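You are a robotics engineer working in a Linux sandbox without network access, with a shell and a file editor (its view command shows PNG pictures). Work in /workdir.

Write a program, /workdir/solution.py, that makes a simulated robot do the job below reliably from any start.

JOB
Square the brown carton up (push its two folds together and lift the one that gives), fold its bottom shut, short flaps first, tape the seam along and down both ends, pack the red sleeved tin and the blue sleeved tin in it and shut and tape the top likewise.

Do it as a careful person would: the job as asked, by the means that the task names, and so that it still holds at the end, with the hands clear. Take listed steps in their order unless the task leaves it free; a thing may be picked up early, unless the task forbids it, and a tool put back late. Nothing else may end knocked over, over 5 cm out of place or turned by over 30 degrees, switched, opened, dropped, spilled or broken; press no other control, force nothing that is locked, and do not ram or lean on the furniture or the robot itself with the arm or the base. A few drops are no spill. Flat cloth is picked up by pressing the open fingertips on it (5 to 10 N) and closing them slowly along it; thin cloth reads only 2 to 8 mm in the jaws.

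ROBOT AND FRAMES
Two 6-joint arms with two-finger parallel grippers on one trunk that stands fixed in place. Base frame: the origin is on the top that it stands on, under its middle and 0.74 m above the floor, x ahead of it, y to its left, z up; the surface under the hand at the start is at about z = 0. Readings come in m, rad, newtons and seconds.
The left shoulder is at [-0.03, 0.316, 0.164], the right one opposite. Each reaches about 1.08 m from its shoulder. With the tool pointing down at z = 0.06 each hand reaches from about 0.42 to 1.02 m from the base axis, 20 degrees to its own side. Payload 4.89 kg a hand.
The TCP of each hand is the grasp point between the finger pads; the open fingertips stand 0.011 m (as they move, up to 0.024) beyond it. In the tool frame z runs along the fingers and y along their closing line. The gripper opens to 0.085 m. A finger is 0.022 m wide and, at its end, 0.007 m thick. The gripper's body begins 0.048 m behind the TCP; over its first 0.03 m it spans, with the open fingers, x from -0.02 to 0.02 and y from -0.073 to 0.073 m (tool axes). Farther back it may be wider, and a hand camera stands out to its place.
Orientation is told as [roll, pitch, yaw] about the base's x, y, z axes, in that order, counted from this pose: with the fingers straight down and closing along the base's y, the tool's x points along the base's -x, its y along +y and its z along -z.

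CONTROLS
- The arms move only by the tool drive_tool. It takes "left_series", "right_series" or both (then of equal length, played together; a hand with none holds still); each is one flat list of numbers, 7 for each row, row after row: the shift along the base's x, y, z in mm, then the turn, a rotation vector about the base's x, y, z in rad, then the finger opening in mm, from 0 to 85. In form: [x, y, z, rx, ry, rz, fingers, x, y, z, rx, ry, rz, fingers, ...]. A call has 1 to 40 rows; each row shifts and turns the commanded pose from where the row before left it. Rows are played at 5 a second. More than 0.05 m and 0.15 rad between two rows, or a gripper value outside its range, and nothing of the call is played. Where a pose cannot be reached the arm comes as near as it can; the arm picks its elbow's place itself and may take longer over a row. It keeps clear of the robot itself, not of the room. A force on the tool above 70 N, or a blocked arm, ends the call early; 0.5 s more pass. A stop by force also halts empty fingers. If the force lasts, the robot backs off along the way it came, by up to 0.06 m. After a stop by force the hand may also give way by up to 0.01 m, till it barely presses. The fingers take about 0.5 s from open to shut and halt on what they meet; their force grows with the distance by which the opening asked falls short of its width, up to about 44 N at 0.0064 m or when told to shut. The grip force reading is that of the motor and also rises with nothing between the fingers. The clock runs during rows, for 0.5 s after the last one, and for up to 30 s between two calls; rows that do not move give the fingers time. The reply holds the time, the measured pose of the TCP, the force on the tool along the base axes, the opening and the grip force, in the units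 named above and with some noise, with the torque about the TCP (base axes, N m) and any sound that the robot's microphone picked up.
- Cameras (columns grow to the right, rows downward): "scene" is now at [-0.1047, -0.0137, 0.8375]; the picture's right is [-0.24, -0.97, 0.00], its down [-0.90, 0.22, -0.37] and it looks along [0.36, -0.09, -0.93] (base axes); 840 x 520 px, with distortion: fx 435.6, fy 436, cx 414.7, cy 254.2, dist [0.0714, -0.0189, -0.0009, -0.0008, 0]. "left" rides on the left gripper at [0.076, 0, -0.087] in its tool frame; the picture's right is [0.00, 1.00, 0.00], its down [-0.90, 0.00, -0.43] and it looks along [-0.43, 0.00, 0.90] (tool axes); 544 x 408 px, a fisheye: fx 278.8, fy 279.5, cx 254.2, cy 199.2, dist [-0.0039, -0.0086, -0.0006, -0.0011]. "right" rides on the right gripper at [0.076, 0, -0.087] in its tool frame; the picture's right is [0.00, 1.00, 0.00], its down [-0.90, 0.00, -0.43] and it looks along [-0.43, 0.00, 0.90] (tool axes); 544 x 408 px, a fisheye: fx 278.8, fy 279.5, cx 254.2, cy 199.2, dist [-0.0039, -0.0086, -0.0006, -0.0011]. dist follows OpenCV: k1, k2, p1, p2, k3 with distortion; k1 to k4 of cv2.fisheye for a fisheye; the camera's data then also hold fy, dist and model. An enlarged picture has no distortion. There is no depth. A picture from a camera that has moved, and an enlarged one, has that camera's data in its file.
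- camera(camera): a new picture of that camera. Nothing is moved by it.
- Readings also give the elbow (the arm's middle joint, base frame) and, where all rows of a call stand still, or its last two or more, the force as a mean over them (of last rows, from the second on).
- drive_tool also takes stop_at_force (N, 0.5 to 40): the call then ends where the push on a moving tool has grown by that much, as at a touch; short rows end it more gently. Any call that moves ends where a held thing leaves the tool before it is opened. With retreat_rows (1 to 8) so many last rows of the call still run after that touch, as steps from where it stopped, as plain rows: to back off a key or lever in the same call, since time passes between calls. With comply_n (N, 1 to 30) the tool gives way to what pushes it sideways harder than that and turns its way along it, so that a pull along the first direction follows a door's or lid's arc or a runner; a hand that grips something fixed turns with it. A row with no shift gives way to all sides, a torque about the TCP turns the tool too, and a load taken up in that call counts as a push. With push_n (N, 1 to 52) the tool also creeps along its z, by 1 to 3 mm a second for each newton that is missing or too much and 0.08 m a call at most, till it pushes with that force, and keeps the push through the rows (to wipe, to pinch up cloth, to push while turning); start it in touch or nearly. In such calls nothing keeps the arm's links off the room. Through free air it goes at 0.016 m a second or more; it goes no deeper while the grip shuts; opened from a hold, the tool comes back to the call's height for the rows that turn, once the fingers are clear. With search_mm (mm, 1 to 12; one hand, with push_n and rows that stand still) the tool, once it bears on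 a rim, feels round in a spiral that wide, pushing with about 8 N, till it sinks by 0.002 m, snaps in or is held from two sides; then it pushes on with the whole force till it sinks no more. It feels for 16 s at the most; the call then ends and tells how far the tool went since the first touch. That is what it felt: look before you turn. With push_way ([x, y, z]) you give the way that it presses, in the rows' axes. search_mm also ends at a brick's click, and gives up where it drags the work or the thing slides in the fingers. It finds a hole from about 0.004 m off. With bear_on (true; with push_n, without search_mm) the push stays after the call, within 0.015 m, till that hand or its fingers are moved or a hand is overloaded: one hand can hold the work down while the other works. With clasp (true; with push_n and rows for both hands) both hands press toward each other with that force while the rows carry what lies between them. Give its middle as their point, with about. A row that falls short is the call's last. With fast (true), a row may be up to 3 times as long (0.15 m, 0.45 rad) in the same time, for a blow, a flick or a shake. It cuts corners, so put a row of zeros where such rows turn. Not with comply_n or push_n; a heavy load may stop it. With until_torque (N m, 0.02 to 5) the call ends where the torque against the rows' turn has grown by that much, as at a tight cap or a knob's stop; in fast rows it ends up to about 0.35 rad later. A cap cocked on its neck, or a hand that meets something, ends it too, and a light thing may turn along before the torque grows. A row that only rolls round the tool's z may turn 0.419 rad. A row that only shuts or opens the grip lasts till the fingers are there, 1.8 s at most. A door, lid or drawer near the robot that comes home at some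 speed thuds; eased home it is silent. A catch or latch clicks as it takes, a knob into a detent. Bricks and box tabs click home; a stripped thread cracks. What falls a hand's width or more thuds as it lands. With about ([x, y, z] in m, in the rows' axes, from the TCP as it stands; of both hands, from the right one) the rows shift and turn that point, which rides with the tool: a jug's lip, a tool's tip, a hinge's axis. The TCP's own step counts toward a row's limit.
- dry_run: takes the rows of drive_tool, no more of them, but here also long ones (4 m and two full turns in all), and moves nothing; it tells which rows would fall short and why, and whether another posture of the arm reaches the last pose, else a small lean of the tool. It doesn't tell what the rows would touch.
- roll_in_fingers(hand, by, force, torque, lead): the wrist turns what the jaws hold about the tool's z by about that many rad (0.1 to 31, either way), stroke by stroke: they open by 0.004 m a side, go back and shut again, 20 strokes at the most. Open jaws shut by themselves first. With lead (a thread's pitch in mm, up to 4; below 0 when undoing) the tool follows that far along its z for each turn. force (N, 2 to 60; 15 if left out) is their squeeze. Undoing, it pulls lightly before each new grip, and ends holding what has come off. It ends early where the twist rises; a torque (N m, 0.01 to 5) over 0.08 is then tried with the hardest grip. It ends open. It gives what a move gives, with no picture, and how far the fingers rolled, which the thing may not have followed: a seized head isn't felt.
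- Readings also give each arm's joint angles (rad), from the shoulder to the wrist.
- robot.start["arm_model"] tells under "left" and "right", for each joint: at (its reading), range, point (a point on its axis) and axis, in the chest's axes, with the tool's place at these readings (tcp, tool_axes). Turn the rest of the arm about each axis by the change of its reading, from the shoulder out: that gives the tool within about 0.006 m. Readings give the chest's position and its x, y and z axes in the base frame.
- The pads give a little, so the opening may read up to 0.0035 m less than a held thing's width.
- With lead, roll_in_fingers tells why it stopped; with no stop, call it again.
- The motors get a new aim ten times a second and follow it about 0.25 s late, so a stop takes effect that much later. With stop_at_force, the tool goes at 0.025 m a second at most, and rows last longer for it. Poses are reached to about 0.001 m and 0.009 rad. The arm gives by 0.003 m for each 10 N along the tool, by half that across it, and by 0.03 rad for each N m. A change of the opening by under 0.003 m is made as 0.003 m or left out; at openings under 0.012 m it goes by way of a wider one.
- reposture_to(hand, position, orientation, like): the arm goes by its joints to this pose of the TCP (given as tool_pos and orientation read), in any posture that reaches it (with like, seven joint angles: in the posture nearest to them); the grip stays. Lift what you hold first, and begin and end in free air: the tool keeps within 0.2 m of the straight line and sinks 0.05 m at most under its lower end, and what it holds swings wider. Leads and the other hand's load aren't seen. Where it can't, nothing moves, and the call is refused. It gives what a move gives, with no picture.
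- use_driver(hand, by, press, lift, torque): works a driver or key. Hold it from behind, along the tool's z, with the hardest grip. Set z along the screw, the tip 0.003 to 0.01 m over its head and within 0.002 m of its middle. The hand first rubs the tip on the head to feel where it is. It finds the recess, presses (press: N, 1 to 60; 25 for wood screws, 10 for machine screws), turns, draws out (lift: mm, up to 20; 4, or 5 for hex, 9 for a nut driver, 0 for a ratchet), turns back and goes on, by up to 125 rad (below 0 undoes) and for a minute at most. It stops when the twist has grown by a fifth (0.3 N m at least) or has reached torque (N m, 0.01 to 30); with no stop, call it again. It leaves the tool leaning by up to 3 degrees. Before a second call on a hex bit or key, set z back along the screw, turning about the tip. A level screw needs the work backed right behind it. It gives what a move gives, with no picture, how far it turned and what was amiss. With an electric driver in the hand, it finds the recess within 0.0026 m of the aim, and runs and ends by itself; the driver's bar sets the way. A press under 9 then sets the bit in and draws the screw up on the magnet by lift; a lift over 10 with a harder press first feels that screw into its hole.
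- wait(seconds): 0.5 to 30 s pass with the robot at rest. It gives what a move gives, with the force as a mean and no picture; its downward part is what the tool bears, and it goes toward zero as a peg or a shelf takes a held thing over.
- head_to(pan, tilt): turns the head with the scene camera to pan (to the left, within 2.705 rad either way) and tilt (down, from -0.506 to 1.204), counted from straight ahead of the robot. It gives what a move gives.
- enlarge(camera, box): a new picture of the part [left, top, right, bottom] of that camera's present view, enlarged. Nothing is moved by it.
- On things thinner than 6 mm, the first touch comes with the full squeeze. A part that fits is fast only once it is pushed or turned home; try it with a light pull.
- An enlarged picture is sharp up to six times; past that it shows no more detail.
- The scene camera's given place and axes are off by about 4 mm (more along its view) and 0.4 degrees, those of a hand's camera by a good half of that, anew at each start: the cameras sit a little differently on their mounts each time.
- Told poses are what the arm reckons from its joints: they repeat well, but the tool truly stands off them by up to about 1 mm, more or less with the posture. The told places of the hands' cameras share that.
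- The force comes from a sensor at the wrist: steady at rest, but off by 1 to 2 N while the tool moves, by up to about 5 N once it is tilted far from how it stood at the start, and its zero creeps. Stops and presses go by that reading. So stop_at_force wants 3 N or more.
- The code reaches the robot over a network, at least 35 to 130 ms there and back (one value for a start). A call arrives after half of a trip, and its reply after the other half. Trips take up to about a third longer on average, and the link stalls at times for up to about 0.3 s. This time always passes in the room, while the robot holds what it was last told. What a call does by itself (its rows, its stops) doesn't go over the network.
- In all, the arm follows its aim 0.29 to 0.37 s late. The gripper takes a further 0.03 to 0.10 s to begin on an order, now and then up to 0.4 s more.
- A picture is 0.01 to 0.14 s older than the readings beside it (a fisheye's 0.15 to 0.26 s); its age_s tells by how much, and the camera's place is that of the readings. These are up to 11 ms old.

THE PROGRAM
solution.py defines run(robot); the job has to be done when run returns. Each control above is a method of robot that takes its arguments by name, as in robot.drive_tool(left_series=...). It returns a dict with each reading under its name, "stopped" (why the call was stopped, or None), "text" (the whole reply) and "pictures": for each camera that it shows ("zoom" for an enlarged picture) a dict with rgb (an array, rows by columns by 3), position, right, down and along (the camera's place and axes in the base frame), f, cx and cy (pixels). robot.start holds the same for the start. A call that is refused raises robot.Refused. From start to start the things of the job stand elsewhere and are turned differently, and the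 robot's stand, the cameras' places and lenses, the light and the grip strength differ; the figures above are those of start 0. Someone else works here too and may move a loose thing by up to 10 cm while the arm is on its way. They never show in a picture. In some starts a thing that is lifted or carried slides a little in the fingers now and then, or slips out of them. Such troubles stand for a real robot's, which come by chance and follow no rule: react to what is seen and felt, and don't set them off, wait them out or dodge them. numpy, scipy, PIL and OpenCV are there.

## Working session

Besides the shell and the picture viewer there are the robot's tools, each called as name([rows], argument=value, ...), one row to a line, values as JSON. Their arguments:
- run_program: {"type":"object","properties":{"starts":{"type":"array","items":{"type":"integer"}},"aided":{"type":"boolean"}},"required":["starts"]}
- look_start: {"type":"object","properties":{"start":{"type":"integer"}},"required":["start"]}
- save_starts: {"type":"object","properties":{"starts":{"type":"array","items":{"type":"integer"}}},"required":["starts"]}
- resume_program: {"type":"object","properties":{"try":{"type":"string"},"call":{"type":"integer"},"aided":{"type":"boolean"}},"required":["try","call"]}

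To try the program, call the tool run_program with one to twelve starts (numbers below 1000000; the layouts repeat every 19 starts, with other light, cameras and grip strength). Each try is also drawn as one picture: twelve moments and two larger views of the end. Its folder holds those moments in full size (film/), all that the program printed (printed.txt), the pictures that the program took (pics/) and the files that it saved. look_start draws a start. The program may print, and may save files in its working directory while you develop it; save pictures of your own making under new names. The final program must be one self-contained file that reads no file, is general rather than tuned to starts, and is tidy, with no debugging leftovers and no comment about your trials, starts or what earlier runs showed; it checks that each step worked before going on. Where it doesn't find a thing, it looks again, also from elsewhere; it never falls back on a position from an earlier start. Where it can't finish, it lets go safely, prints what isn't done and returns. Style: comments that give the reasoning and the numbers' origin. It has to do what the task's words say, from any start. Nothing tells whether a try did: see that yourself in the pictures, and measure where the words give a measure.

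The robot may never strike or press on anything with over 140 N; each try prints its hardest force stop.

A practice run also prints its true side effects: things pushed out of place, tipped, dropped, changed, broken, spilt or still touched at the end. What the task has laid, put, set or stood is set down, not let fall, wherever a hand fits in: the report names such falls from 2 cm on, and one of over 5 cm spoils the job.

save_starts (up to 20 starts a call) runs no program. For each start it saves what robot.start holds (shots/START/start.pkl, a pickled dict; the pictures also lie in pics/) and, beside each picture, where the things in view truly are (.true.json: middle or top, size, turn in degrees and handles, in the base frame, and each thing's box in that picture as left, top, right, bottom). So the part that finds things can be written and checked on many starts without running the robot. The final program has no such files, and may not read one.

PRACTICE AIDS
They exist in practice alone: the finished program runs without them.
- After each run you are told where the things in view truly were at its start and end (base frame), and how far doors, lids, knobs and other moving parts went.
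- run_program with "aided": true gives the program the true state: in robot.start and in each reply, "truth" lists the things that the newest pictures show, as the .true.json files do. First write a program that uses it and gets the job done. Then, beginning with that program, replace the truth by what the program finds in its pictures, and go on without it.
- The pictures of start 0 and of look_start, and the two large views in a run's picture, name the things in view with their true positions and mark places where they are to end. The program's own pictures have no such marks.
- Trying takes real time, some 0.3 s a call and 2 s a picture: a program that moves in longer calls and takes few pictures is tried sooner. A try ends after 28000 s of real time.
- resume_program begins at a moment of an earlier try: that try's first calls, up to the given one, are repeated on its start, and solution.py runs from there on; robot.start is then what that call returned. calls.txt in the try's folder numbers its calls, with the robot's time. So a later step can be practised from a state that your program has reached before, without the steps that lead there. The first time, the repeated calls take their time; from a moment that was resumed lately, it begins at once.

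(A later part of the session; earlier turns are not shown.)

```bash
cd /workdir; sed -n 330,530p src/d_see.py; grep -n camera runs/083_start40/calls.txt | tail -30 | cut -c1-120
```

```text
    """The place and score of a loose thing that is probably where it was, but may have been moved."""
    picture, old = without_gun(picture, name, places), places[name]
    near = OUTLINES[name].refine(picture, old, 0.004, (0.012, 5))
    far = near if near[1] > PLAIN else find(picture, name, old)
    if picture.model == "fisheye":
        is_credible = far[1] > FAINT
    else:   # from afar and half hidden, a tin also fits when turned on the spot
        is_credible = far[1] > FOUND + 0.03 and (name not in TINS or apart(far[0], old)[0] > 0.03)
    place, score = far if is_credible and far[1] > near[1] + 0.03 else near
    return place @ on_table(0, 0, 180 * (name in TINS and place[:3, 0] @ old[:3, 0] < 0)), score


def find_leaflets(picture):
    outline, found = leaflet_outline(), []
    points = MAP_POINTS[(MAP_POINTS[..., 0] > 0.3) & (MAP_POINTS[..., 0] < 0.62)].reshape(-1, MAP_SHAPE[1], 3)[:, ::3].reshape(-1, 3)
    for _ in range(2):
        place, score = outline.search(picture, points, [0 * Z], range(-16, 17, 4), 0.006)
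        found += [place] * int(score > FOUND)
        points = points[np.abs(points[:, 1] - place[1, 3]) > 2 * LEAFLET_HALF_WIDTH]
    return found


def covered(picture, points, blocks):
    """Which of the points lie behind one of the blocks in a picture, or within 14 mm of that."""
    mask = np.zeros(picture.image.shape[:2], np.uint8)
    for frame, half in blocks:
        hull = cv2.convexHull(picture.project(apply(frame, np.array(list(product((1, -1), repeat=3))) * (half + [0.014, 0.014, 0]))))
        cv2.fillConvexPoly(mask, np.rint(hull).astype(np.int32), 1)
    return cv2.remap(mask, picture.project(points), None, cv2.INTER_NEAREST) > 0


def strange_cells(picture, places, leaflets):
    """The map cells that show anything but bare table and the loose things at these places, and those seen at all."""
    colours, seen = picture.sample(MAP_POINTS, 0.002)
    wood, loose = table_colour(colours, seen), [block for name, place in places.items() for block in blocks_of(name, place)]
    # Shadows change the wood's lightness softly and its hue hardly; things differ in hue or have sharp edges.
    sharp = cv2.morphologyEx((colours @ LIGHT).astype(np.float32), cv2.MORPH_GRADIENT, np.ones((3, 3)))
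    strange = (np.abs((colours - wood) @ BLUE) > 0.25) | ((colours - wood) @ RED > 0.25) | (sharp > 0.4)
    # The gun's handle, which is off the table, casts a sharp and reddish one, though.
    shaded = np.min([block_distance(MAP_POINTS, *block) for block in blocks_of("gun", places["gun"])], 0) < 0.06
    # A bare tin mirrors the table in its sides, so at the back of the bench, where the camera sees much of the
    # sides, anything grey and over 5 cm wide is taken for the top of one.
    tops = MAP_POINTS + 2 * TIN[2] * Z
    top_colours, top_seen = picture.sample(tops, 0.004)
    grey = ((top_colours - wood) @ BLUE > 0.2) & (top_seen > 0.95) & ~covered(picture, tops, loose + list(map(leaflet_block, leaflets)))
    metal = cv2.morphologyEx(grey.astype(np.uint8), cv2.MORPH_OPEN, cv2.getStructuringElement(cv2.MORPH_ELLIPSE, (11, 11))) > 0
    strange &= (seen > 0.95) & ~covered(picture, MAP_POINTS, loose)
    return (strange | metal & (MAP_POINTS[..., 0] > 0.42)) & ~shaded, seen > 0.95


def clutter_map(pictures, places, leaflets):
    """Each map cell's distance from anything but bare table and the loose things."""
    strange, seen = np.any([strange_cells(picture, places, leaflets) for picture in pictures], 0)
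    strange = cv2.morphologyEx(strange.astype(np.uint8), cv2.MORPH_OPEN, np.ones((2, 2)))
    _, labels, stats, _ = cv2.connectedComponentsWithStats(strange)
    strange = (stats[:, cv2.CC_STAT_AREA] > 12)[labels] & (labels > 0)   # smaller specks are knots in the wood
    strange = cv2.morphologyEx(strange.astype(np.uint8), cv2.MORPH_CLOSE, np.ones((7, 7))) > 0   # wooden parts look like table
    nearest = distance_transform_edt(~seen, return_distances=False, return_indices=True)
    return distance_transform_edt(~strange[tuple(nearest)]) * MAP_STEP   # what is hidden is taken to be like its surroundings


POST_BALLS = np.array([[*a + (b - a) * share, radius] for a, b, radius in zip(POST_FROM, POST_TO, POST_RADII)
                       for share in sweep(0, 0.6, 0.03)])   # its top is out of the scene camera's view
# The caps' outlines from the head, with the arms folded back, measured at a height of 0.22 m.
CAPS, CAP_RADII = np.array([[0.0574, 0.4147, 0.22], [0.0574, -0.4167, 0.22]]), np.array([0.059, 0.0535, 0])
# A loose thing's outline scores about 0.55 on it, and below 0.42 elsewhere. FAINT will do where it is expected.
FAINT, FOUND, SURE, PLAIN = UNSEEN + 0.04, 0.42, 0.46, 0.52
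BOX_FOUND, BOX_PLAIN = 0.5, 0.62    # the box's scores about 0.7, and mostly under 0.6 where only some edges are met
HEAD_TURNS = (-0.15, 1.2), (-0.7, 1.06), (0.4, 1.2)   # pan and tilt: to the table between the arms, to its right and to its left


class Eyes:
    """Takes pictures and finds the things in them."""

    def __init__(self, cell):
        self.cell, self.robot = cell, cell.robot
        self.mount = np.eye(4)   # the scene camera's true pose in its told one
        self.turns = HEAD_TURNS  # the first shows where the work is done
        self.turned = self.overview = None
        self.doubted = {}        # the place at which a thing was missed at the last check

    def clear_view(self, view=0):
        self.cell.fold_back(*self.cell.arms)
        if self.turned != self.turns[view]:
            self.turned = pan, tilt = self.turns[view]
            self.robot.head_to(pan=pan, tilt=tilt)

    def scene_picture(self, data):
        return Picture(data, np.vstack([POST_BALLS, *[arm.balls() + [0, 0, 0, 0.012] for arm in self.cell.arms]]), self.mount)

    def glance(self):
        """A picture past the arms, wherever they are."""
        return self.scene_picture(self.robot.camera(camera="scene")["pictures"]["scene"])

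    def look(self, view=0):
        self.clear_view(view)
        picture = self.glance()
        if view == 0:
            self.overview = picture
        return picture

    def calibrate(self):
        """Correct the scene camera by the blue caps on the arms' bases; untold, it is off by 1 cm on the table."""
        self.clear_view()
        picture = Picture(self.robot.camera(camera="scene")["pictures"]["scene"], NO_LOAD)
        points, outward = circle(0 * Z, 1, 16)
        outline = Outline((any_step, (points * CAP_RADII, outward)))
        caps = [outline.refine(picture, pose(cap), 0.004, (0.024, 0)) for cap in CAPS]
        if min(score for _, score in caps) > FOUND:
            true, shown = ((np.array(points) - picture.position) @ picture.rotation for points in (CAPS, [cap[:3, 3] for cap, _ in caps]))
            # The least turn and shift, weighed by their told spreads, that bring both caps within half a millimetre.
            error = least_squares(lambda error: [*np.cross(unit(Rotation.from_rotvec(error[:3]).apply(shown)), true - error[3:]).ravel() / 0.0005,
                                                 *error / [0.007, 0.007, 0.007, 0.004, 0.004, 0.008]], np.zeros(6)).x
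            self.mount = pose(error[3:], Rotation.from_rotvec(error[:3]).as_matrix())

    def close_up(self, middle, radius):
        """An enlarged part of the scene camera's view."""
        self.clear_view()
        whole = self.overview
        centre, half = whole.project(middle), radius * whole.focal[0] / norm(middle - whole.position)
        size = whole.image.shape[1::-1]
        box = np.clip([centre - half, centre + half], 0, size).ravel()
        return self.scene_picture(self.robot.enlarge(camera="scene", box=[int(edge) for edge in box])["pictures"]["zoom"])

    def hand_picture(self, arm):
        self.cell.wait(0.5)   # its pictures are up to 0.26 s old
        fingers = [[*apply(arm.tool, [0, side * (arm.width / 2 + out), along]), radius] for side in (1, -1)
                   for out, along, radius in ((0.004, 0.01, 0.014), (0.008, -0.008, 0.016), (0.016, -0.03, 0.022), (-0.02, -0.068, 0.025))]
        hiding = np.vstack([fingers, POST_BALLS, self.cell.other(arm).balls()])
        return Picture(self.robot.camera(camera=arm.side)["pictures"][arm.side], hiding)

    def views(self):
        """Pictures of the table from ever other places."""
        yield from map(self.look, range(len(self.turns)))
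        left, right = self.cell.arms
        for arm, x, y in ((left, 0.54, -0.03), (right, 0.4, -0.45), (right, 0.3, -0.7), (left, 0.2, 0.08), (left, 0.4, 0.25)):
            with suppress(Trouble):
                self.cell.travel(arm, pose([x, y, 0.36], TOOL_DOWN))
                yield self.hand_picture(arm)

    def find_things(self, names, known):
        """The places of loose things, and the pictures that it took. `known` are the places of others."""
        places, scores, pictures = {}, dict.fromkeys(sorted(names, key=lambda name: name != "gun"), FOUND), []
        for picture in self.views():
            pictures.append(picture)
            for name in scores:
                place, score = find(without_gun(picture, name, {**known, **places}), name) if scores[name] < SURE else (None, 0)
                if score > scores[name]:
                    places[name], scores[name] = place, score
            if min(scores.values()) > SURE:
                break
        if len(places) < len(names):
            raise Trouble("could not find the " + " and the ".join(sorted(set(names) - set(places))))
        return places, pictures

    def survey(self):
        """Find the loose things, and note all else on the bench as things to keep clear of."""
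        cell = self.cell
        # Until the bench has been seen, the hands keep above the leaflets' height and go no farther ahead.
        cell.drive({arm: [raised(arm.aim, max(0, 0.42 - arm.aim[2, 3]))] for arm in cell.arms})
        cell.blocks["bench"] = [(pose([0.8, 0, 0]), np.array([0.5, 2, 0.3])),
                                (pose(X * (max(arm.tool[0, 3] for arm in cell.arms) + 0.25)), np.array([0.1, 2, 2]))]
        self.calibrate()
        places, pictures = self.find_things(list(OUTLINES), {})
        if places["carton"][1, 3] < SHOULDER[1]:   # the job lies beyond the right arm, at the edge of the first view
            self.turns = sorted(HEAD_TURNS)
            places, more = self.find_things(list(OUTLINES), {})
            pictures += more
        pictures = [picture for picture in pictures if picture.model != "fisheye"]
        leaflets = [place for picture in pictures for place in find_leaflets(picture)]
        cell.clutter = clutter_map(pictures, places, leaflets)
        if leaflets:   # their stands are 17 cm deep, so the wall is no nearer than that behind them
            wall = pose(X * (max(place[0, 3] for place in leaflets) + 0.27)), np.array([0.1, 2, 2])
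            cell.blocks["bench"] = [wall, *map(leaflet_block, leaflets)]
        return places

    def check(self, name, place, is_gone):
        """Stop if a look past or from a hand misses a thing; but not twice running at a place that a clear view has confirmed."""
        before = self.doubted.pop(name, None)
        if (before is None or apart(before, place)[0] > 0.012) and is_gone():
            self.doubted[name] = place
            raise Trouble(f"the {name} is not where it was")

    def loose_thing(self, name, places, arm):
        """Where a thing is that a hand is lined up on; someone may have moved it meanwhile."""
        place, score = find_again(self.hand_picture(arm), name, places)
        self.check(name, places[name], lambda: score < FAINT)
        return places[name] if score < FAINT or is_near(place, places[name], 0.007, 3.5) else place   # that is this camera's own error

    def grip_on_gun(self, arm, grip):
        """The tool's pose in the frame of the gun that it holds, which may have pivoted and slid between the pads."""
        picture, pads = self.hand_picture(arm), pose(arm.tool[:3, 3], axes(arm.tool[:3, 1], arm.tool[:3, 0]))
        near, far = (OUTLINES["gun"].refine(picture, arm.tool @ inverse(grip), 0.003, reach, pads) for reach in ((0.003, 4), (0.024, 16)))
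        gun, score = far if far[1] > near[1] + 0.04 else near
        if score < FOUND:
            raise Trouble("the gun does not show in the fingers")
        return inverse(gun) @ arm.tool

    def flat_carton(self, place):
        """Where exactly the flat carton is, which was seen at this place."""
        return OUTLINES["carton"].refine(self.close_up(apply(place, FLAT_MIDDLE * X), 0.26), place, 0.004, (0.008, 2))[0]
159:159 519.9 s camera
162:162 532.2 s camera
170:170 553.9 s camera
174:174 568.7 s camera
182:182 595.1 s camera
186:186 606.6 s camera
193:193 623.8 s camera
195:195 626.9 s camera
202:202 653.9 s camera
206:206 665.3 s camera
213:213 682.2 s camera
215:215 685.3 s camera
222:222 710.1 s camera
226:226 721.5 s camera
229:229 725.9 s camera
232:232 736.7 s camera
234:234 739.3 s camera
237:237 749.1 s camera
244:244 766.2 s camera
246:246 769.5 s camera
253:253 794.4 s camera
257:257 806.1 s camera
264:264 823.9 s camera
266:266 827.0 s camera
273:273 851.7 s camera
277:277 863.6 s camera
284:284 881.0 s camera
286:286 884.3 s camera
293:293 911.4 s camera
295:295 914.4 s camera
```

```bash
cd /workdir; cat src/c_things.py; cat dev/see.py
```

```text
# ----------------------------------------------------------------------------------------- things

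# The carton: 0.2 x 0.15 x 0.1 m inside, of 4 mm card, its flaps hinged at the card's inner face.
CARD, FLAP = 0.004, 0.075
INNER = np.array([0.1, 0.075, 0.05])   # half sizes
OUTER = INNER + CARD
# Lying flat, its frame is at the middle of the wide wall that lies on the table, x towards the fold
# that gives and y towards its top. The other fold stays on the table.
FIXED_FOLD, GIVING_FOLD, FLAT_HALF_WIDTH = -0.1, 0.25, INNER[2] + FLAP
FLAT_MIDDLE = (FIXED_FOLD + GIVING_FOLD) / 2
UPPER_WALL = np.array([INNER[0] - 0.005, FLAT_HALF_WIDTH + 0.01, 2 * CARD])   # half sizes, short of the hands; a mere touch bends its flaps

# A tin's frame is on the table under its middle, x along it.
TIN = np.array([0.0585, 0.0285, 0.021])   # half sizes
TINS = "red tin", "blue tin"

# The tape gun lies on its side. Its frame is on the table under the middle of its outline, x to the
# nose, y to the roll's side.
ROLLER, ROLLER_RADIUS = np.array([0.141, -0.05, 0.029]), 0.0125
HANDLE_LINE, HANDLE_WIDTH = -0.018, 0.022
GUN_BALLS = np.array(
    [[0.141, -0.05, z, 0.0135] for z in (0.012, 0.029, 0.046)] + [[0.115, -0.035, z, 0.02] for z in (0.018, 0.04)]
    + [[0.085, -0.025, 0.029, 0.034], [-0.015, -0.025, 0.025, 0.033]]
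    + [[0.033 + 0.028 * cos(a), 0.0095 + 0.028 * sin(a), 0.029, 0.033] for a in range(0, 360, 60)]
    + [[x, HANDLE_LINE, 0.029, 0.018] for x in np.arange(-0.14, -0.03, 0.025)])
TIN_BALLS = np.array([[x, y, TIN[2], 0.024] for x in (-0.04, 0, 0.04) for y in (-0.01, 0.01)])
BALLS = {"gun": GUN_BALLS, **{name: TIN_BALLS for name in TINS}}
WIDTHS = {"gun": (0.015, 0.029), **{name: (0.035, 0.064) for name in TINS}}   # in the jaws; a fallen tin may lie on its side

# Blocks of the loose things: middle and half sizes.
BLOCKS = {"gun": [([0.033, 0.0095, 0.029], [0.05, 0.05, 0.029]), ([0.11, -0.035, 0.029], [0.045, 0.028, 0.029]),
                  ([-0.085, HANDLE_LINE, 0.027], [0.068, 0.012, 0.02])],
          "carton": [([FLAT_MIDDLE, 0, 0.006], [0.175, FLAT_HALF_WIDTH, 0.006])],
          **{name: [(TIN[2] * Z, TIN)] for name in TINS}}


def blocks_of(name, place):
    return [(place @ pose(middle), np.array(half)) for middle, half in BLOCKS[name]]


def load_of(name, grip):
    """A held thing as balls in the tool frame; `grip` is the tool's pose in the thing's frame."""
    return laid_out(inverse(grip), BALLS[name])[0]


def drooping(load):
    """The gun's balls in the tool frame, at all angles to which it may pivot between the pads when it is carried flat."""
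    nose = np.sign(load[0, 0])
    return laid_out([pose(0 * Z, turn(Y, -nose * angle)) for angle in (0, 22, 45, 68)], load).reshape(-1, 4)


def footprint(x_from, x_to, half_width, step=0.025):
    """A rectangle on the table as a grid of points (balls without size)."""
    return np.array([[x, y, 0.005, 0] for x in sweep(x_from, x_to, step) for y in sweep(-half_width, half_width, step)])


CARTON_POINTS = footprint(FIXED_FOLD, GIVING_FOLD, FLAT_HALF_WIDTH)


FLAP_SIDES = X, -X, Y, -Y   # the short flaps, then the long ones


class Box:
    """The opened carton. Its frame is at the middle of its walls, x along the seams, z to its top."""

    def __init__(self, frame, shut=(), folded=(0, 0, 0, 0), angle=90):
        self.shut = shut       # the ends that are taped: -1 the bottom, 1 the top
        self.folded = folded   # how far each upper flap is folded in
        self.angle = angle     # between its walls
        self.low, self.high = (end * (OUTER + Z * (0 if end in shut else FLAP - CARD)) for end in (-1, 1))
        self.frame = raised(frame, -self.lowest(frame))
        self.upper_end = round(frame[2, 2])   # 0 while it lies on a wall
        self.flat_ends = shut + (self.upper_end,) * (min(folded[2:]) > 80)   # only tape keeps long flaps that far down

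    def but(self, **changes):
        return Box(**{"frame": self.frame, "shut": self.shut, "folded": self.folded, "angle": self.angle, **changes})

    def lowest(self, frame):
        return apply(frame, list(product(*zip(self.low, self.high))))[:, 2].min()

    def points(self):
        """A grid through the box with its flaps, as balls without size in its own frame."""
        return np.array([[*point, 0] for point in product(*[sweep(low, high, 0.04) for low, high in zip(self.low, self.high)])])

    def ground(self):
        """The frame on the table under it with x along the seam, pointing away from the robot or to its left."""
        x, y, yaw = table_place(self.frame)
        return on_table(x, y, 45 + wrapped(yaw - 45, 180))

    def top(self):
        """Height of the upper long flaps' outside once they are shut."""
        return self.frame[2, 3] + OUTER[2]

    def long_flap(self, side):
        """For the upper long flap on one side of the ground frame: its crease's pose, y outward, and its angle."""
        crease = self.ground() @ on_table(0, 0, 90 - 90 * side) @ pose([0, INNER[1], self.top() - CARD])
        return crease, self.folded[2 if crease[:3, 1] @ self.frame[:3, 1] > 0 else 3]

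    def solid(self):
        return [(self.frame @ pose((self.low + self.high) / 2), (self.high - self.low) / 2)]

    def walls(self):
        """Blocks for the box standing open at the top, with all its upper flaps up."""
        height = (self.top() - CARD + FLAP) / 2
        return [(self.ground() @ pose(side * axis * (OUTER - CARD / 2) + Z * height),
                 OUTER * (X + Y - axis) + axis * CARD / 2 + Z * height) for axis in (X, Y) for side in (1, -1)]

    def body(self, *extras):
        """Blocks for the standing box up to its shut upper flaps, and more given in its ground frame."""
        parts = [(Z * self.top() / 2, OUTER * (X + Y) + Z * self.top() / 2), *extras]
        return [(self.ground() @ pose(middle), np.array(half)) for middle, half in parts]

    def roofed(self):
        """Blocks for the standing box with its upper long flaps sprung back half way."""
        slope = pose(0 * Z, turn(X, 52)) @ pose([0, CARD / 2, FLAP / 2])
        return self.body() + [(self.long_flap(side)[0] @ slope, np.array([INNER[0], CARD, FLAP / 2])) for side in (1, -1)]

    def blocks(self):
        return self.roofed() if min(self.folded[2:]) > 40 else self.solid()

    def plates(self):
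        """The walls, flaps and taped ends, each as a corner and the two sides from there; and the edges that show."""
        half = INNER + CARD / 2
        slant = 2 * half[1] * (X * cos(self.angle) - Y * sin(self.angle))   # the wall at +y stays where it is
        behind, ahead = half * (Y - X), half * (Y + X)
        feet = (ahead + slant, ahead), (behind, behind + slant), (ahead, behind), (behind + slant, ahead + slant)
        plates = [(a - half * Z, b - a, 2 * half * Z) for a, b in feet]
        edges = [(a - half * Z, a + half * Z) for a, _ in feet]
        for end in (1, -1):
            if end in self.flat_ends:
                plates.append((behind + end * half * Z, ahead - behind, slant))
                edges += [(a + end * half * Z, b + end * half * Z) for a, b in feet]
                continue
            for (a, b), side, angle in zip(feet, FLAP_SIDES, self.folded if end == self.upper_end else (0, 0, 0, 0)):
                hinge = end * Z * (INNER[2] - CARD * abs(side[0]))   # the short flaps' creases lie lower
                a, b, flap = a + hinge, b + hinge, FLAP * (end * Z * cos(angle) - side * sin(angle))
                plates.append((a, b - a, flap))
                edges += [(a + flap, b + flap), (a, a + flap), (b, b + flap)] + [(a, b)] * int(angle > 25)
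        return np.array(plates), edges


# helpers for perception tests
import sys,glob,json,time,re,pickle
sys.path.insert(0,'/workdir/dev')
import numpy as np, cv2, xlib, lay
src=''.join(open('/workdir/src/'+f).read() for f in('a_geo.py','b_arm.py','c_things.py','d_see.py','e_job.py'))
S=type(sys)('S'); open('/tmp/SRC.py','w').write(src); exec(compile(src,'/tmp/SRC.py','exec'),S.__dict__)
np.set_printoptions(precision=3,suppress=True,linewidth=200)
def truth(r):
    T={}
    for l in open(r+'/truth.jsonl'):
        for t in json.loads(l)['truth']: T[t['name']]=t
    return T
def hiding(ql=None,qr=None):
    b=[S.Arm(h).body(np.array(q) if q is not None else S.FOLDED_BACK,0.085,S.NO_LOAD)[0] for h,q in(('left',ql),('right',qr))]
    return S.robot_balls(b)
def overlay(pic,rgb,outline,frame,col=(0,255,0)):
    for look,(pts,out) in outline.groups:
        for u in pic.project(S.apply(frame,pts.reshape(-1,3))): cv2.circle(rgb,(int(round(u[0]*4)),int(round(u[1]*4))),3,col,-1,cv2.LINE_AA,2)
def shots(r):
    """(log entry, picture data) for each picture of a dev run"""
    L=[json.loads(l) for l in open(r+'/truth.jsonl')]; F=[f for f in sorted(glob.glob(r+'/pics/*.png')) if '/000_' not in f]
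    F=F[-len(L):]; return [(l,xlib.loadpic(f),f) for l,f in zip(L,F)]
class FakeCell:
    def __init__(s,l,D):
        s.arms=s.left,s.right=S.Arm('left'),S.Arm('right')
        for a,q,w in zip(s.arms,l['q'],l['w']): a.joints=np.array(q); a.width=w; a.tool=a.shape(a.joints)[0]
        s.robot=s; s.D=D
    def camera(s,camera): return {'pictures':{camera:s.D}}
    def wait(s,t): pass
    def other(s,a): return s.right if a is s.left else s.left
def picture_of(l,D):
    c=FakeCell(l,D); e=S.Eyes(c); e.mount=np.array(l['corr'])
    return e.scene_picture(D) if l['cam'] in('scene','zoom') else e.hand_picture(getattr(c,l['cam']))
def mm(f): p=S.table_place(f); return '(%.0f %.0f %.1f)'%(p[0]*1000,p[1]*1000,p[2])
def true_place(l,name):
    n,d={'carton':('brown carton',0),'gun':('red tape gun',0),'red tin':('red sleeved tin',90),'blue tin':('blue sleeved tin',90)}[name]
    return next((S.on_table(*t['centre'][:2],t['yaw']+d) for t in l['truth'] or () if t['name']==n),None)
def sheet(ims,cols,W,path='/workdir/v/a.png'):
    ims=[cv2.resize(i,(W,int(W*i.shape[0]/i.shape[1])),interpolation=cv2.INTER_AREA) for i in ims]; H=max(i.shape[0] for i in ims)
    ims=[cv2.copyMakeBorder(i,0,H-i.shape[0],0,0,0) for i in ims]; ims+=[ims[0]*0]*(-len(ims)%cols)
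    cv2.imwrite(path,np.vstack([np.hstack(ims[i:i+cols]) for i in range(0,len(ims),cols)])[...,::-1])
def box_of(v): return S.Box(np.array(v[0]),tuple(v[1]),tuple(v[2]),v[3])
def masked(p,D):
    rgb=D['rgb'].copy(); m=p.image[...,3]<0.5; rgb[m]=(rgb[m]*0.6+np.array([0,0,90])).astype('u1'); return rgb
def logged(r):
    """(log entry, picture data) from replies.pkl"""
    r=(glob.glob('/workdir/runs/%s'%r) or sorted(glob.glob('/workdir/runs/%s*'%r)))[-1]; L={}
    for l in open(r+'/truth.jsonl'): l=json.loads(l); L[l['call']]=l
    g=open(r+'/replies.pkl','rb')
    while True:
        try: k,name,rep=pickle.load(g)
        except EOFError: return
        if k in L and rep.get('pictures'): yield L[k],list(rep['pictures'].values())[0]
def job_at(r,step,call=None):
    """a Job in the state logged before a step; with call, the arms as after that call"""
    import io
    r=(glob.glob('/workdir/runs/%s'%r) or sorted(glob.glob('/workdir/runs/%s*'%r)))[-1]
    class U(pickle.Unpickler):
        def find_class(s,m,n): return getattr(S,n) if not m.startswith(('numpy','builtins')) else super().find_class(m,n)
    k,n,(d,blocks,clutter,mount,pan,last,ov,arms)=U(open(r+'/state%02d.pkl'%step,'rb')).load()
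    if call:
        g=open(r+'/replies.pkl','rb')
        while True:
            k,name,rep=pickle.load(g)
            if k>call: break
            if 'left_tool_pos' in rep: last=rep
    rob=type('R',(),{'start':last,'Refused':KeyError})(); j=S.Job(rob); j.__dict__.update(d); j.cell.blocks,j.cell.clutter=blocks,clutter
    if isinstance(pan,tuple): j.plan.give_work_to(getattr(j,pan[2]))
    j.box=j.box and box_of(j.box); j.shapes=[box_of(b) for b in j.shapes]; j.rolling_site=j.rolling_site and box_of(j.rolling_site)
    return j
NAMES='base shoulder upper elbow fore w1 w2 w3 links fingers camera block'.split()
def why(cell,arm,tool,opening=0.085,load=S.NO_LOAD,other=None):
    q=arm.solve(tool)[0]; balls,own=arm.body(q,opening,load); part=[NAMES[k] for k in S.BALL_PART]+['load']*len(load); o={'own':round(own*1000)}
    for n in ['clutter',*cell.blocks]:
        r=np.hypot(S.map_value(cell.clutter,balls[:,:3]),np.maximum(balls[:,2]-S.CLUTTER_HEIGHT,0))-balls[:,3] if n=='clutter' else np.min([S.block_distance(balls[:,:3],*b) for b in cell.blocks[n]] or [1+0*balls[:,3]],0)-balls[:,3]
        r[:S.BALL_COUNTS[0]]=1
        if r.min()<0.03: o[n]=(part[r.argmin()],round(r.min()*1000))
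    ob=cell.other(arm).balls() if other is None else other
    D=S.norm(balls[:,None,:3]-ob[None,:,:3])-balls[:,None,3]-ob[None,:,3]; i,k=np.unravel_index(D.argmin(),D.shape); o['arms']=(part[i],NAMES[S.BALL_PART[k]] if k<len(S.BALL_PART) else 'load',round(D.min()*1000),round(float(S.room_between(balls[None],ob)[0])*1000))
    return o
```

```bash
cd /workdir; python dev/pics.py 083_start40 2 700 162 170 174 159; cat /tmp/kall_089.txt
```

```text
(no output)
```

View /workdir/v/a.png

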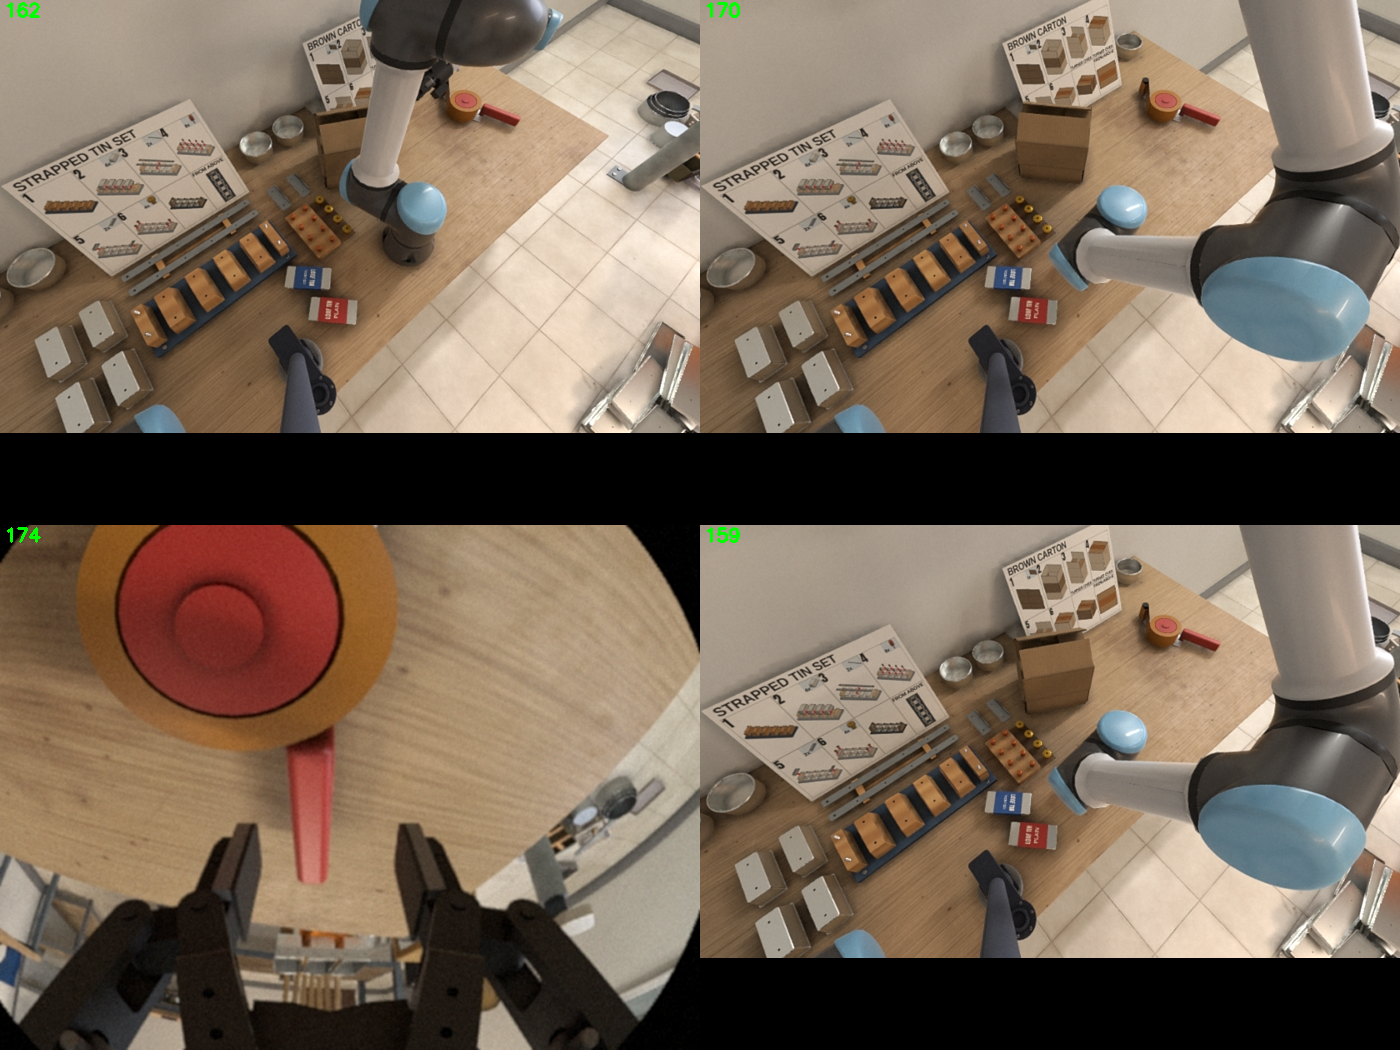

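```bash
cd /workdir; sed -n 160,215p runs/083_start40/calls.txt | cut -c1-60 | tr '\n' ';'; python - <<'E'
import json
for l in open('runs/083_start40/truth.jsonl'):
    l=json.loads(l)
    if 160<=l['call']<=230: print(l['call'],l['cam'],end='; ')
E
```

```text
160 525.1 s enlarge;161 532.2 s drive_tool;162 532.2 s camera;163 538.0 s drive_tool;164 539.7 s drive_tool;165 541.4 s drive_tool;166 543.7 s drive_tool;167 545.4 s drive_tool;168 546.6 s drive_tool;169 553.8 s drive_tool;170 553.9 s camera;171 558.6 s enlarge;172 567.5 s drive_tool;173 568.6 s wait;174 568.7 s camera;175 570.8 s drive_tool;176 573.4 s drive_tool;177 575.1 s drive_tool;178 586.0 s drive_tool;179 587.7 s drive_tool;180 589.2 s drive_tool;181 594.9 s drive_tool;182 595.1 s camera;183 597.4 s enlarge;184 605.4 s drive_tool;185 606.5 s wait;186 606.6 s camera;187 608.9 s drive_tool;188 611.5 s drive_tool;189 613.3 s drive_tool;190 614.8 s drive_tool;191 622.7 s drive_tool;192 623.8 s wait;193 623.8 s camera;194 626.9 s drive_tool;195 626.9 s camera;196 632.4 s drive_tool;197 640.2 s drive_tool;198 643.0 s drive_tool;199 644.6 s drive_tool;200 646.1 s drive_tool;201 653.9 s drive_tool;202 653.9 s camera;203 656.1 s enlarge;204 664.2 s drive_tool;205 665.2 s wait;206 665.3 s camera;207 667.4 s drive_tool;208 670.0 s drive_tool;209 671.7 s drive_tool;210 673.2 s drive_tool;211 681.1 s drive_tool;212 682.2 s wait;213 682.2 s camera;214 685.3 s drive_tool;215 685.3 s camera;160 zoom; 162 scene; 170 scene; 171 zoom; 174 right; 182 scene; 183 zoom; 186 right; 193 right; 195 scene; 202 scene; 203 zoom; 206 right; 213 right; 215 scene; 222 scene; 223 zoom; 226 right; 229 scene; 
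```

```bash
cd /workdir; python dev/pics.py 083_start40 2 600 186 193 195 213
```

```text
(no output)
```

View /workdir/v/a.png

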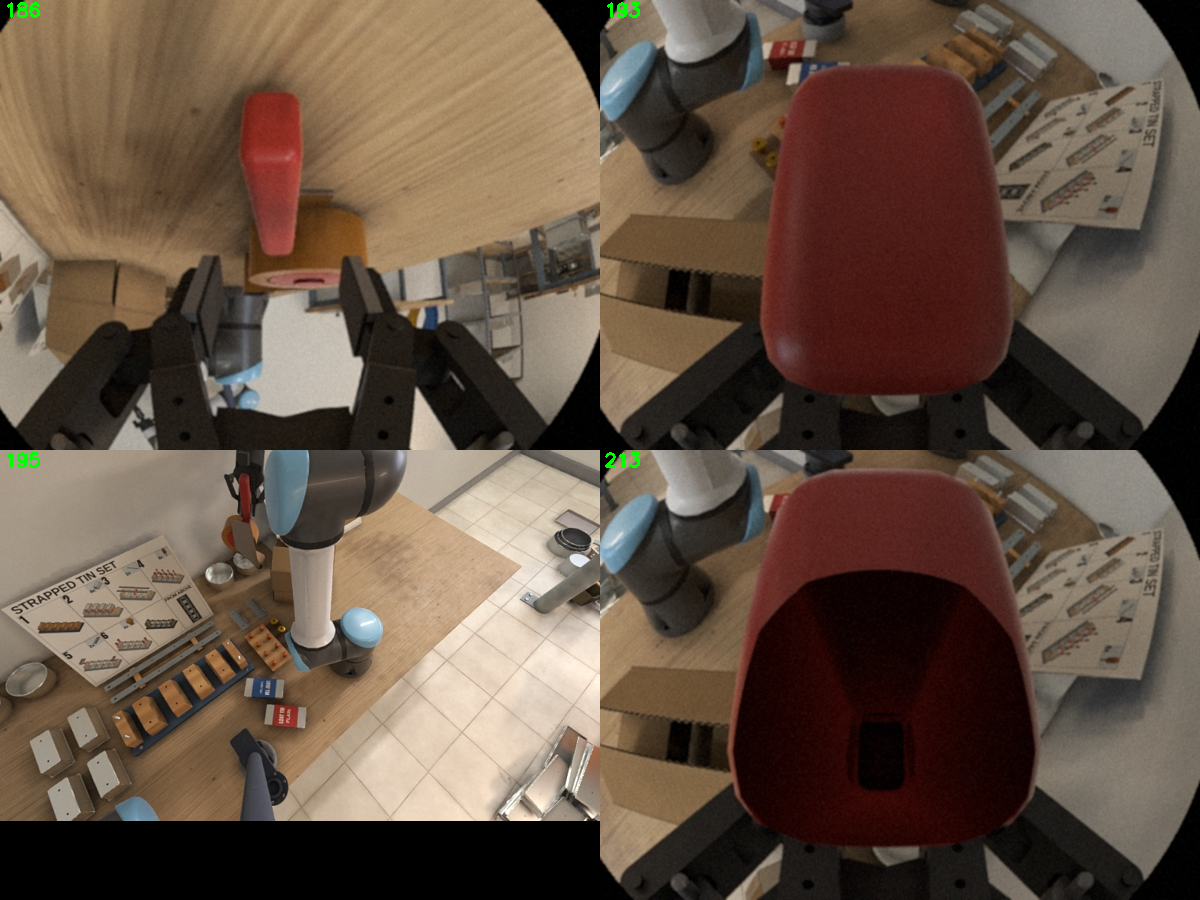

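```bash
cd /workdir; grep -E '^(STEP|  )' runs/083_start21/log.txt | grep -vE 'roller|  find (gun|red|blue|carton)|rooms|again' | cut -c1-170 | sed -n 1,70p; grep -n "def apart" -A12 src/a_geo.py; cat /tmp/kall_089.txt
```

```text
STEP 0 survey real 0
STEP 1 plan real 20
  !!TROUBLE ('no room to tape the box',) choose_sites:2138 folding_site:1596 best:1516
  sites W (370 -480 65.0) T (386 -420 5.0) 1 S (361 -488 -100.0) (328 -627 -105.0)
STEP 2 square the carton real 46
  !!TROUBLE ('the right arm fell short',) park_tins:2072 move_tin:2085 put:2063 leave:2056 drive:557
  carton (166 -638 -44.3) true (166 -641 -44.0)
  carton (166 -638 -44.3) true (166 -641 -44.0)
  carton (334 -492 -88.9) true (339 -494 -89.0)
  carton (361 -490 -97.8) true (366 -493 -98.0)
  find_box (355 -565 -97.9) up0 [0, 0, 0, 0] a90 err(-3 2 1.1) 0.73
  find_box (355 -565 -97.9) up0 [0, 0, 0, 0] a90 err(-3 2 1.1) 0.73
  BOX (356 -566 -99.0) up0 [0, 0, 0, 0] a91 err(-2 1 -0.0) 
STEP 3 stand it bottom up real 342
  find_box (355 -580 -101.1) up0 [0, 0, 0, 0] a91 err(-3 -13 -2.1) 0.47
  find_box (327 -553 -96.5) up0 [0, 0, 0, 0] a91 err(-1 -4 1.5) 0.69
  BOX (327 -550 -97.7) up0 [0, 0, 0, 0] a90 err(-1 -1 0.3) 
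  find_box (327 -550 -98.2) up0 [0, 0, 0, 0] a90 err(-1 -1 -0.2) 0.45
  find_box (326 -624 -103.8) up0 [0, 0, 0, 0] a90 err(-3 -0 1.2) 0.73
  BOX (328 -624 -104.9) up0 [0, 0, 0, 0] a90 err(-1 -0 0.1) 
  find_box (326 -623 -104.4) up0 [0, 0, 0, 0] a90 err(-3 1 0.6) 0.49
  find_box (354 -559 -108.9) up-1 [0, 0, 0, 0] a90 err(5 -13 -4.9) 0.71
  BOX (348 -559 -107.0) up-1 [0, 0, 0, 0] a90 err(-1 -13 -3.0) fb=1 lb=1
STEP 4 fold the bottom's short flaps real 469
  find_box (350 -538 -115.9) up-1 [0, 0, 0, 0] a90 err(1 8 -11.9) 0.41
  find_box (373 -481 -115.8) up-1 [0, 0, 0, 0] a90 err(3 -8 -3.8) 0.75
  BOX (374 -483 -115.5) up-1 [0, 3, -3, 3] a90 err(4 -10 -3.5) fb=1 lb=1
  find_box (353 -487 -122.1) up-1 [0, 3, -3, 3] a90 err(-17 -14 -10.1) 0.46
  !!TROUBLE ("a move was stopped (stopped in row 8 (left hand): the force on the tool changed by as much as was asked; the commanded pose now lies on the row's line, as f
  find_box (355 -469 -117.3) up-1 [0, 3, -3, 3] a90 err(-15 3 -5.3) 0.41
  find_box (375 -481 -116.7) up-1 [0, 3, -3, 3] a90 err(5 -9 -4.7) 0.75
  BOX (377 -483 -116.4) up-1 [0, 0, -3, 3] a90 err(7 -12 -4.4) fb=1 lb=-1
  find_box (353 -485 -121.4) up-1 [0, 0, -3, 3] a90 err(-17 -13 -9.4) 0.45
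  !!TROUBLE ("a move was stopped (stopped in row 8 (left hand): the force on the tool changed by as much as was asked; the commanded pose now lies on the row's line, as f
  find_box (359 -470 -117.9) up-1 [0, 0, -3, 3] a90 err(-13 -0 -5.9) 0.42
  find_box (377 -482 -114.4) up-1 [0, 0, -3, 3] a90 err(6 -13 -1.4) 0.73
  BOX (376 -480 -117.3) up-1 [0, 0, -6, 3] a90 err(5 -11 -4.3) fb=1 lb=-1
  find_box (359 -468 -119.0) up-1 [0, 0, -6, 3] a90 err(-12 1 -6.0) 0.45
  find_box (405 -486 -123.4) up-1 [0, 0, -6, -6] a90 err(20 -37 -23.4) 0.60
  BOX (409 -491 -123.5) up-1 [0, 0, -9, -9] a90 err(24 -42 -23.5) fb=-4 lb=-2
  find_box (400 -475 -118.4) up-1 [0, 0, -9, -9] a90 err(15 -26 -18.4) 0.55
  !!TROUBLE ('the carton is not where it was',) steer:2195 draw_by_flap:2201 check_in_place:2005 check:1306
  find_box (407 -486 -121.6) up-1 [0, 0, -9, -9] a90 err(22 -37 -21.6) 0.56
  find_box (404 -484 -122.4) up-1 [0, 0, -9, -9] a90 err(19 -35 -22.4) 0.61
  BOX (406 -488 -123.2) up-1 [0, 0, -9, -9] a90 err(21 -39 -23.2) fb=-4 lb=-2
  !!TROUBLE ("a move was stopped (stopped in row 8 (left hand): the force on the tool changed by as much as was asked; the commanded pose now lies on the row's line, as f
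  find_box (395 -472 -117.0) up-1 [0, 0, -9, -9] a90 err(22 -29 -19.0) 0.54
  find_box (387 -465 -116.3) up-1 [0, 0, -9, -9] a90 err(14 -22 -18.3) 0.60
  BOX (391 -468 -116.0) up-1 [-3, 0, -3, -6] a90 err(18 -25 -18.0) fb=-3 lb=-1
  find_box (397 -480 -121.7) up-1 [-3, 0, -3, -6] a90 err(24 -37 -23.7) 0.57
  !!TROUBLE ("a move was stopped (stopped in row 5 (left hand): the force on the tool changed by as much as was asked; the commanded pose now lies on the row's line, as f
  find_box (384 -471 -121.3) up-1 [-3, 0, -3, -6] a90 err(16 -27 -23.3) 0.55
  find_box (387 -472 -121.7) up-1 [-3, 0, -3, -6] a90 err(16 -27 -23.7) 0.62
  BOX (386 -474 -121.6) up-1 [0, 0, 0, -3] a90 err(15 -29 -23.6) fb=-3 lb=-1
  find_box (386 -471 -112.5) up-1 [0, 0, 0, -3] a90 err(15 -26 -14.5) 0.41
  !!TROUBLE ("a move was stopped (stopped in row 14 (right hand): the force on the tool changed by as much as was asked; the commanded pose now lies on the row's line, as
  find_box (391 -486 -128.5) up-1 [0, 0, 0, -3] a90 err(14 -48 -27.5) 0.37
  find_box (405 -491 -121.8) up-1 [0, 0, 0, -3] a90 err(32 -52 -20.8) 0.59
  BOX (406 -492 -122.2) up-1 [0, 0, -3, 0] a90 err(33 -53 -21.2) fb=-8 lb=22
  find_box (408 -494 -121.6) up-1 [0, 0, -3, 0] a90 err(35 -55 -20.6) 0.56
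  !!TROUBLE ('the fingers missed the flap',) steer:2195 draw_by_flap:2202 pinch:2214
  find_box (404 -490 -121.4) up-1 [0, 0, -3, 0] a90 err(31 -51 -20.4) 0.53
  find_box (408 -493 -121.2) up-1 [0, 0, -3, 0] a90 err(35 -54 -20.2) 0.59
  BOX (409 -495 -122.0) up-1 [0, 0, -6, 0] a90 err(36 -56 -21.0) fb=-8 lb=22
  find_box (405 -491 -121.8) up-1 [0, 0, -6, 0] a90 err(32 -52 -20.8) 0.56
  !!TROUBLE ('the fingers missed the flap',) steer:2195 draw_by_flap:2202 pinch:2214
  find_box (398 -483 -121.5) up-1 [0, 0, -6, 0] a90 err(25 -44 -20.5) 0.52
  find_box (375 -438 -102.8) up-1 [0, 0, -6, 0] a90 err(2 1 -1.8) 0.63
  BOX (371 -438 -101.2) up-1 [0, -6, -3, -6] a90 err(-2 1 -0.2) fb=-8 lb=22
  find_box (344 -430 -106.7) up-1 [0, -6, -3, -6] a90 err(-29 9 -5.7) 0.43
123:def apart(a, b):
124-    """Distance and angle (rad) between two poses."""
125-    return norm(b[:3, 3] - a[:3, 3]), norm(twist(a, b))
126-
127-
128-def is_near(a, b, distance, angle):
129-    return (apart(a, b) < np.array([distance, np.radians(angle)])).all()
130-
131-
132-def blend(a, b, share):
133-    return pose(a[:3, 3] + (b[:3, 3] - a[:3, 3]) * share,
134-                Rotation.from_rotvec(twist(a, b) * share).as_matrix() @ a[:3, :3])
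135-
```

```bash
cd /workdir; python - <<'E'
import json
for l in open('runs/083_start21/truth.jsonl'):
    l=json.loads(l)
    if l['cam']=='zoom': print(l['call'],end=' ')
E
python dev/pics.py 083_start21 2 600 144 | tail -1; cat /tmp/p1.py
```

```text
37 51 62 72 93 106 118 131 144 156 168 177 186 195 205 219 231 243 252 264 273 284 300 316 327 343 359 370 386 402 413 import sys; sys.path.insert(0,'/workdir/dev')
from see import *
Z=[(l,D) for l,D in logged('082_start2') if l['cam']=='zoom']; print([l['call'] for l,D in Z])
sel=[Z[k] for k in (6,7,-6,-1)]
sheet([masked(picture_of(l,D),D) for l,D in sel],2,640)
```

```bash
cd /workdir; python dev/pics.py 083_start21 3 500 118 131 144 177 186 205 | tail -1; python - <<'E'
import json
for l in open('runs/083_start21/truth.jsonl'):
    l=json.loads(l)
    if l['call'] in (118,131,144,177,186,205): print(l['call'],[t for t in l['truth'] if 'carton' in t['name'] and t['name'].startswith('brown')][:1])
E
```

```text
118 [{'name': 'brown carton', 'centre': [0.329, -0.624, 0.002], 'size': [0.2, 0.101, 0.004], 'yaw': -105.0, 'tilt': 0, 'foot_top_z': [0.0, 0.004]}]
131 [{'name': 'brown carton', 'centre': [0.275, -0.527, 0.127], 'size': [0.2, 0.101, 0.004], 'yaw': -104.0, 'tilt': 90, 'foot_top_z': [0.076, 0.177]}]
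144 [{'name': 'brown carton', 'centre': [0.299, -0.445, 0.127], 'size': [0.2, 0.101, 0.004], 'yaw': -112.0, 'tilt': 90, 'foot_top_z': [0.076, 0.177]}]
177 [{'name': 'brown carton', 'centre': [0.309, -0.435, 0.127], 'size': [0.2, 0.101, 0.004], 'yaw': -100.0, 'tilt': 90, 'foot_top_z': [0.076, 0.177]}]
186 [{'name': 'brown carton', 'centre': [0.309, -0.435, 0.127], 'size': [0.2, 0.101, 0.004], 'yaw': -100.0, 'tilt': 90, 'foot_top_z': [0.076, 0.177]}]
205 [{'name': 'brown carton', 'centre': [0.295, -0.433, 0.127], 'size': [0.2, 0.101, 0.004], 'yaw': -98.0, 'tilt': 90, 'foot_top_z': [0.076, 0.177]}]
```

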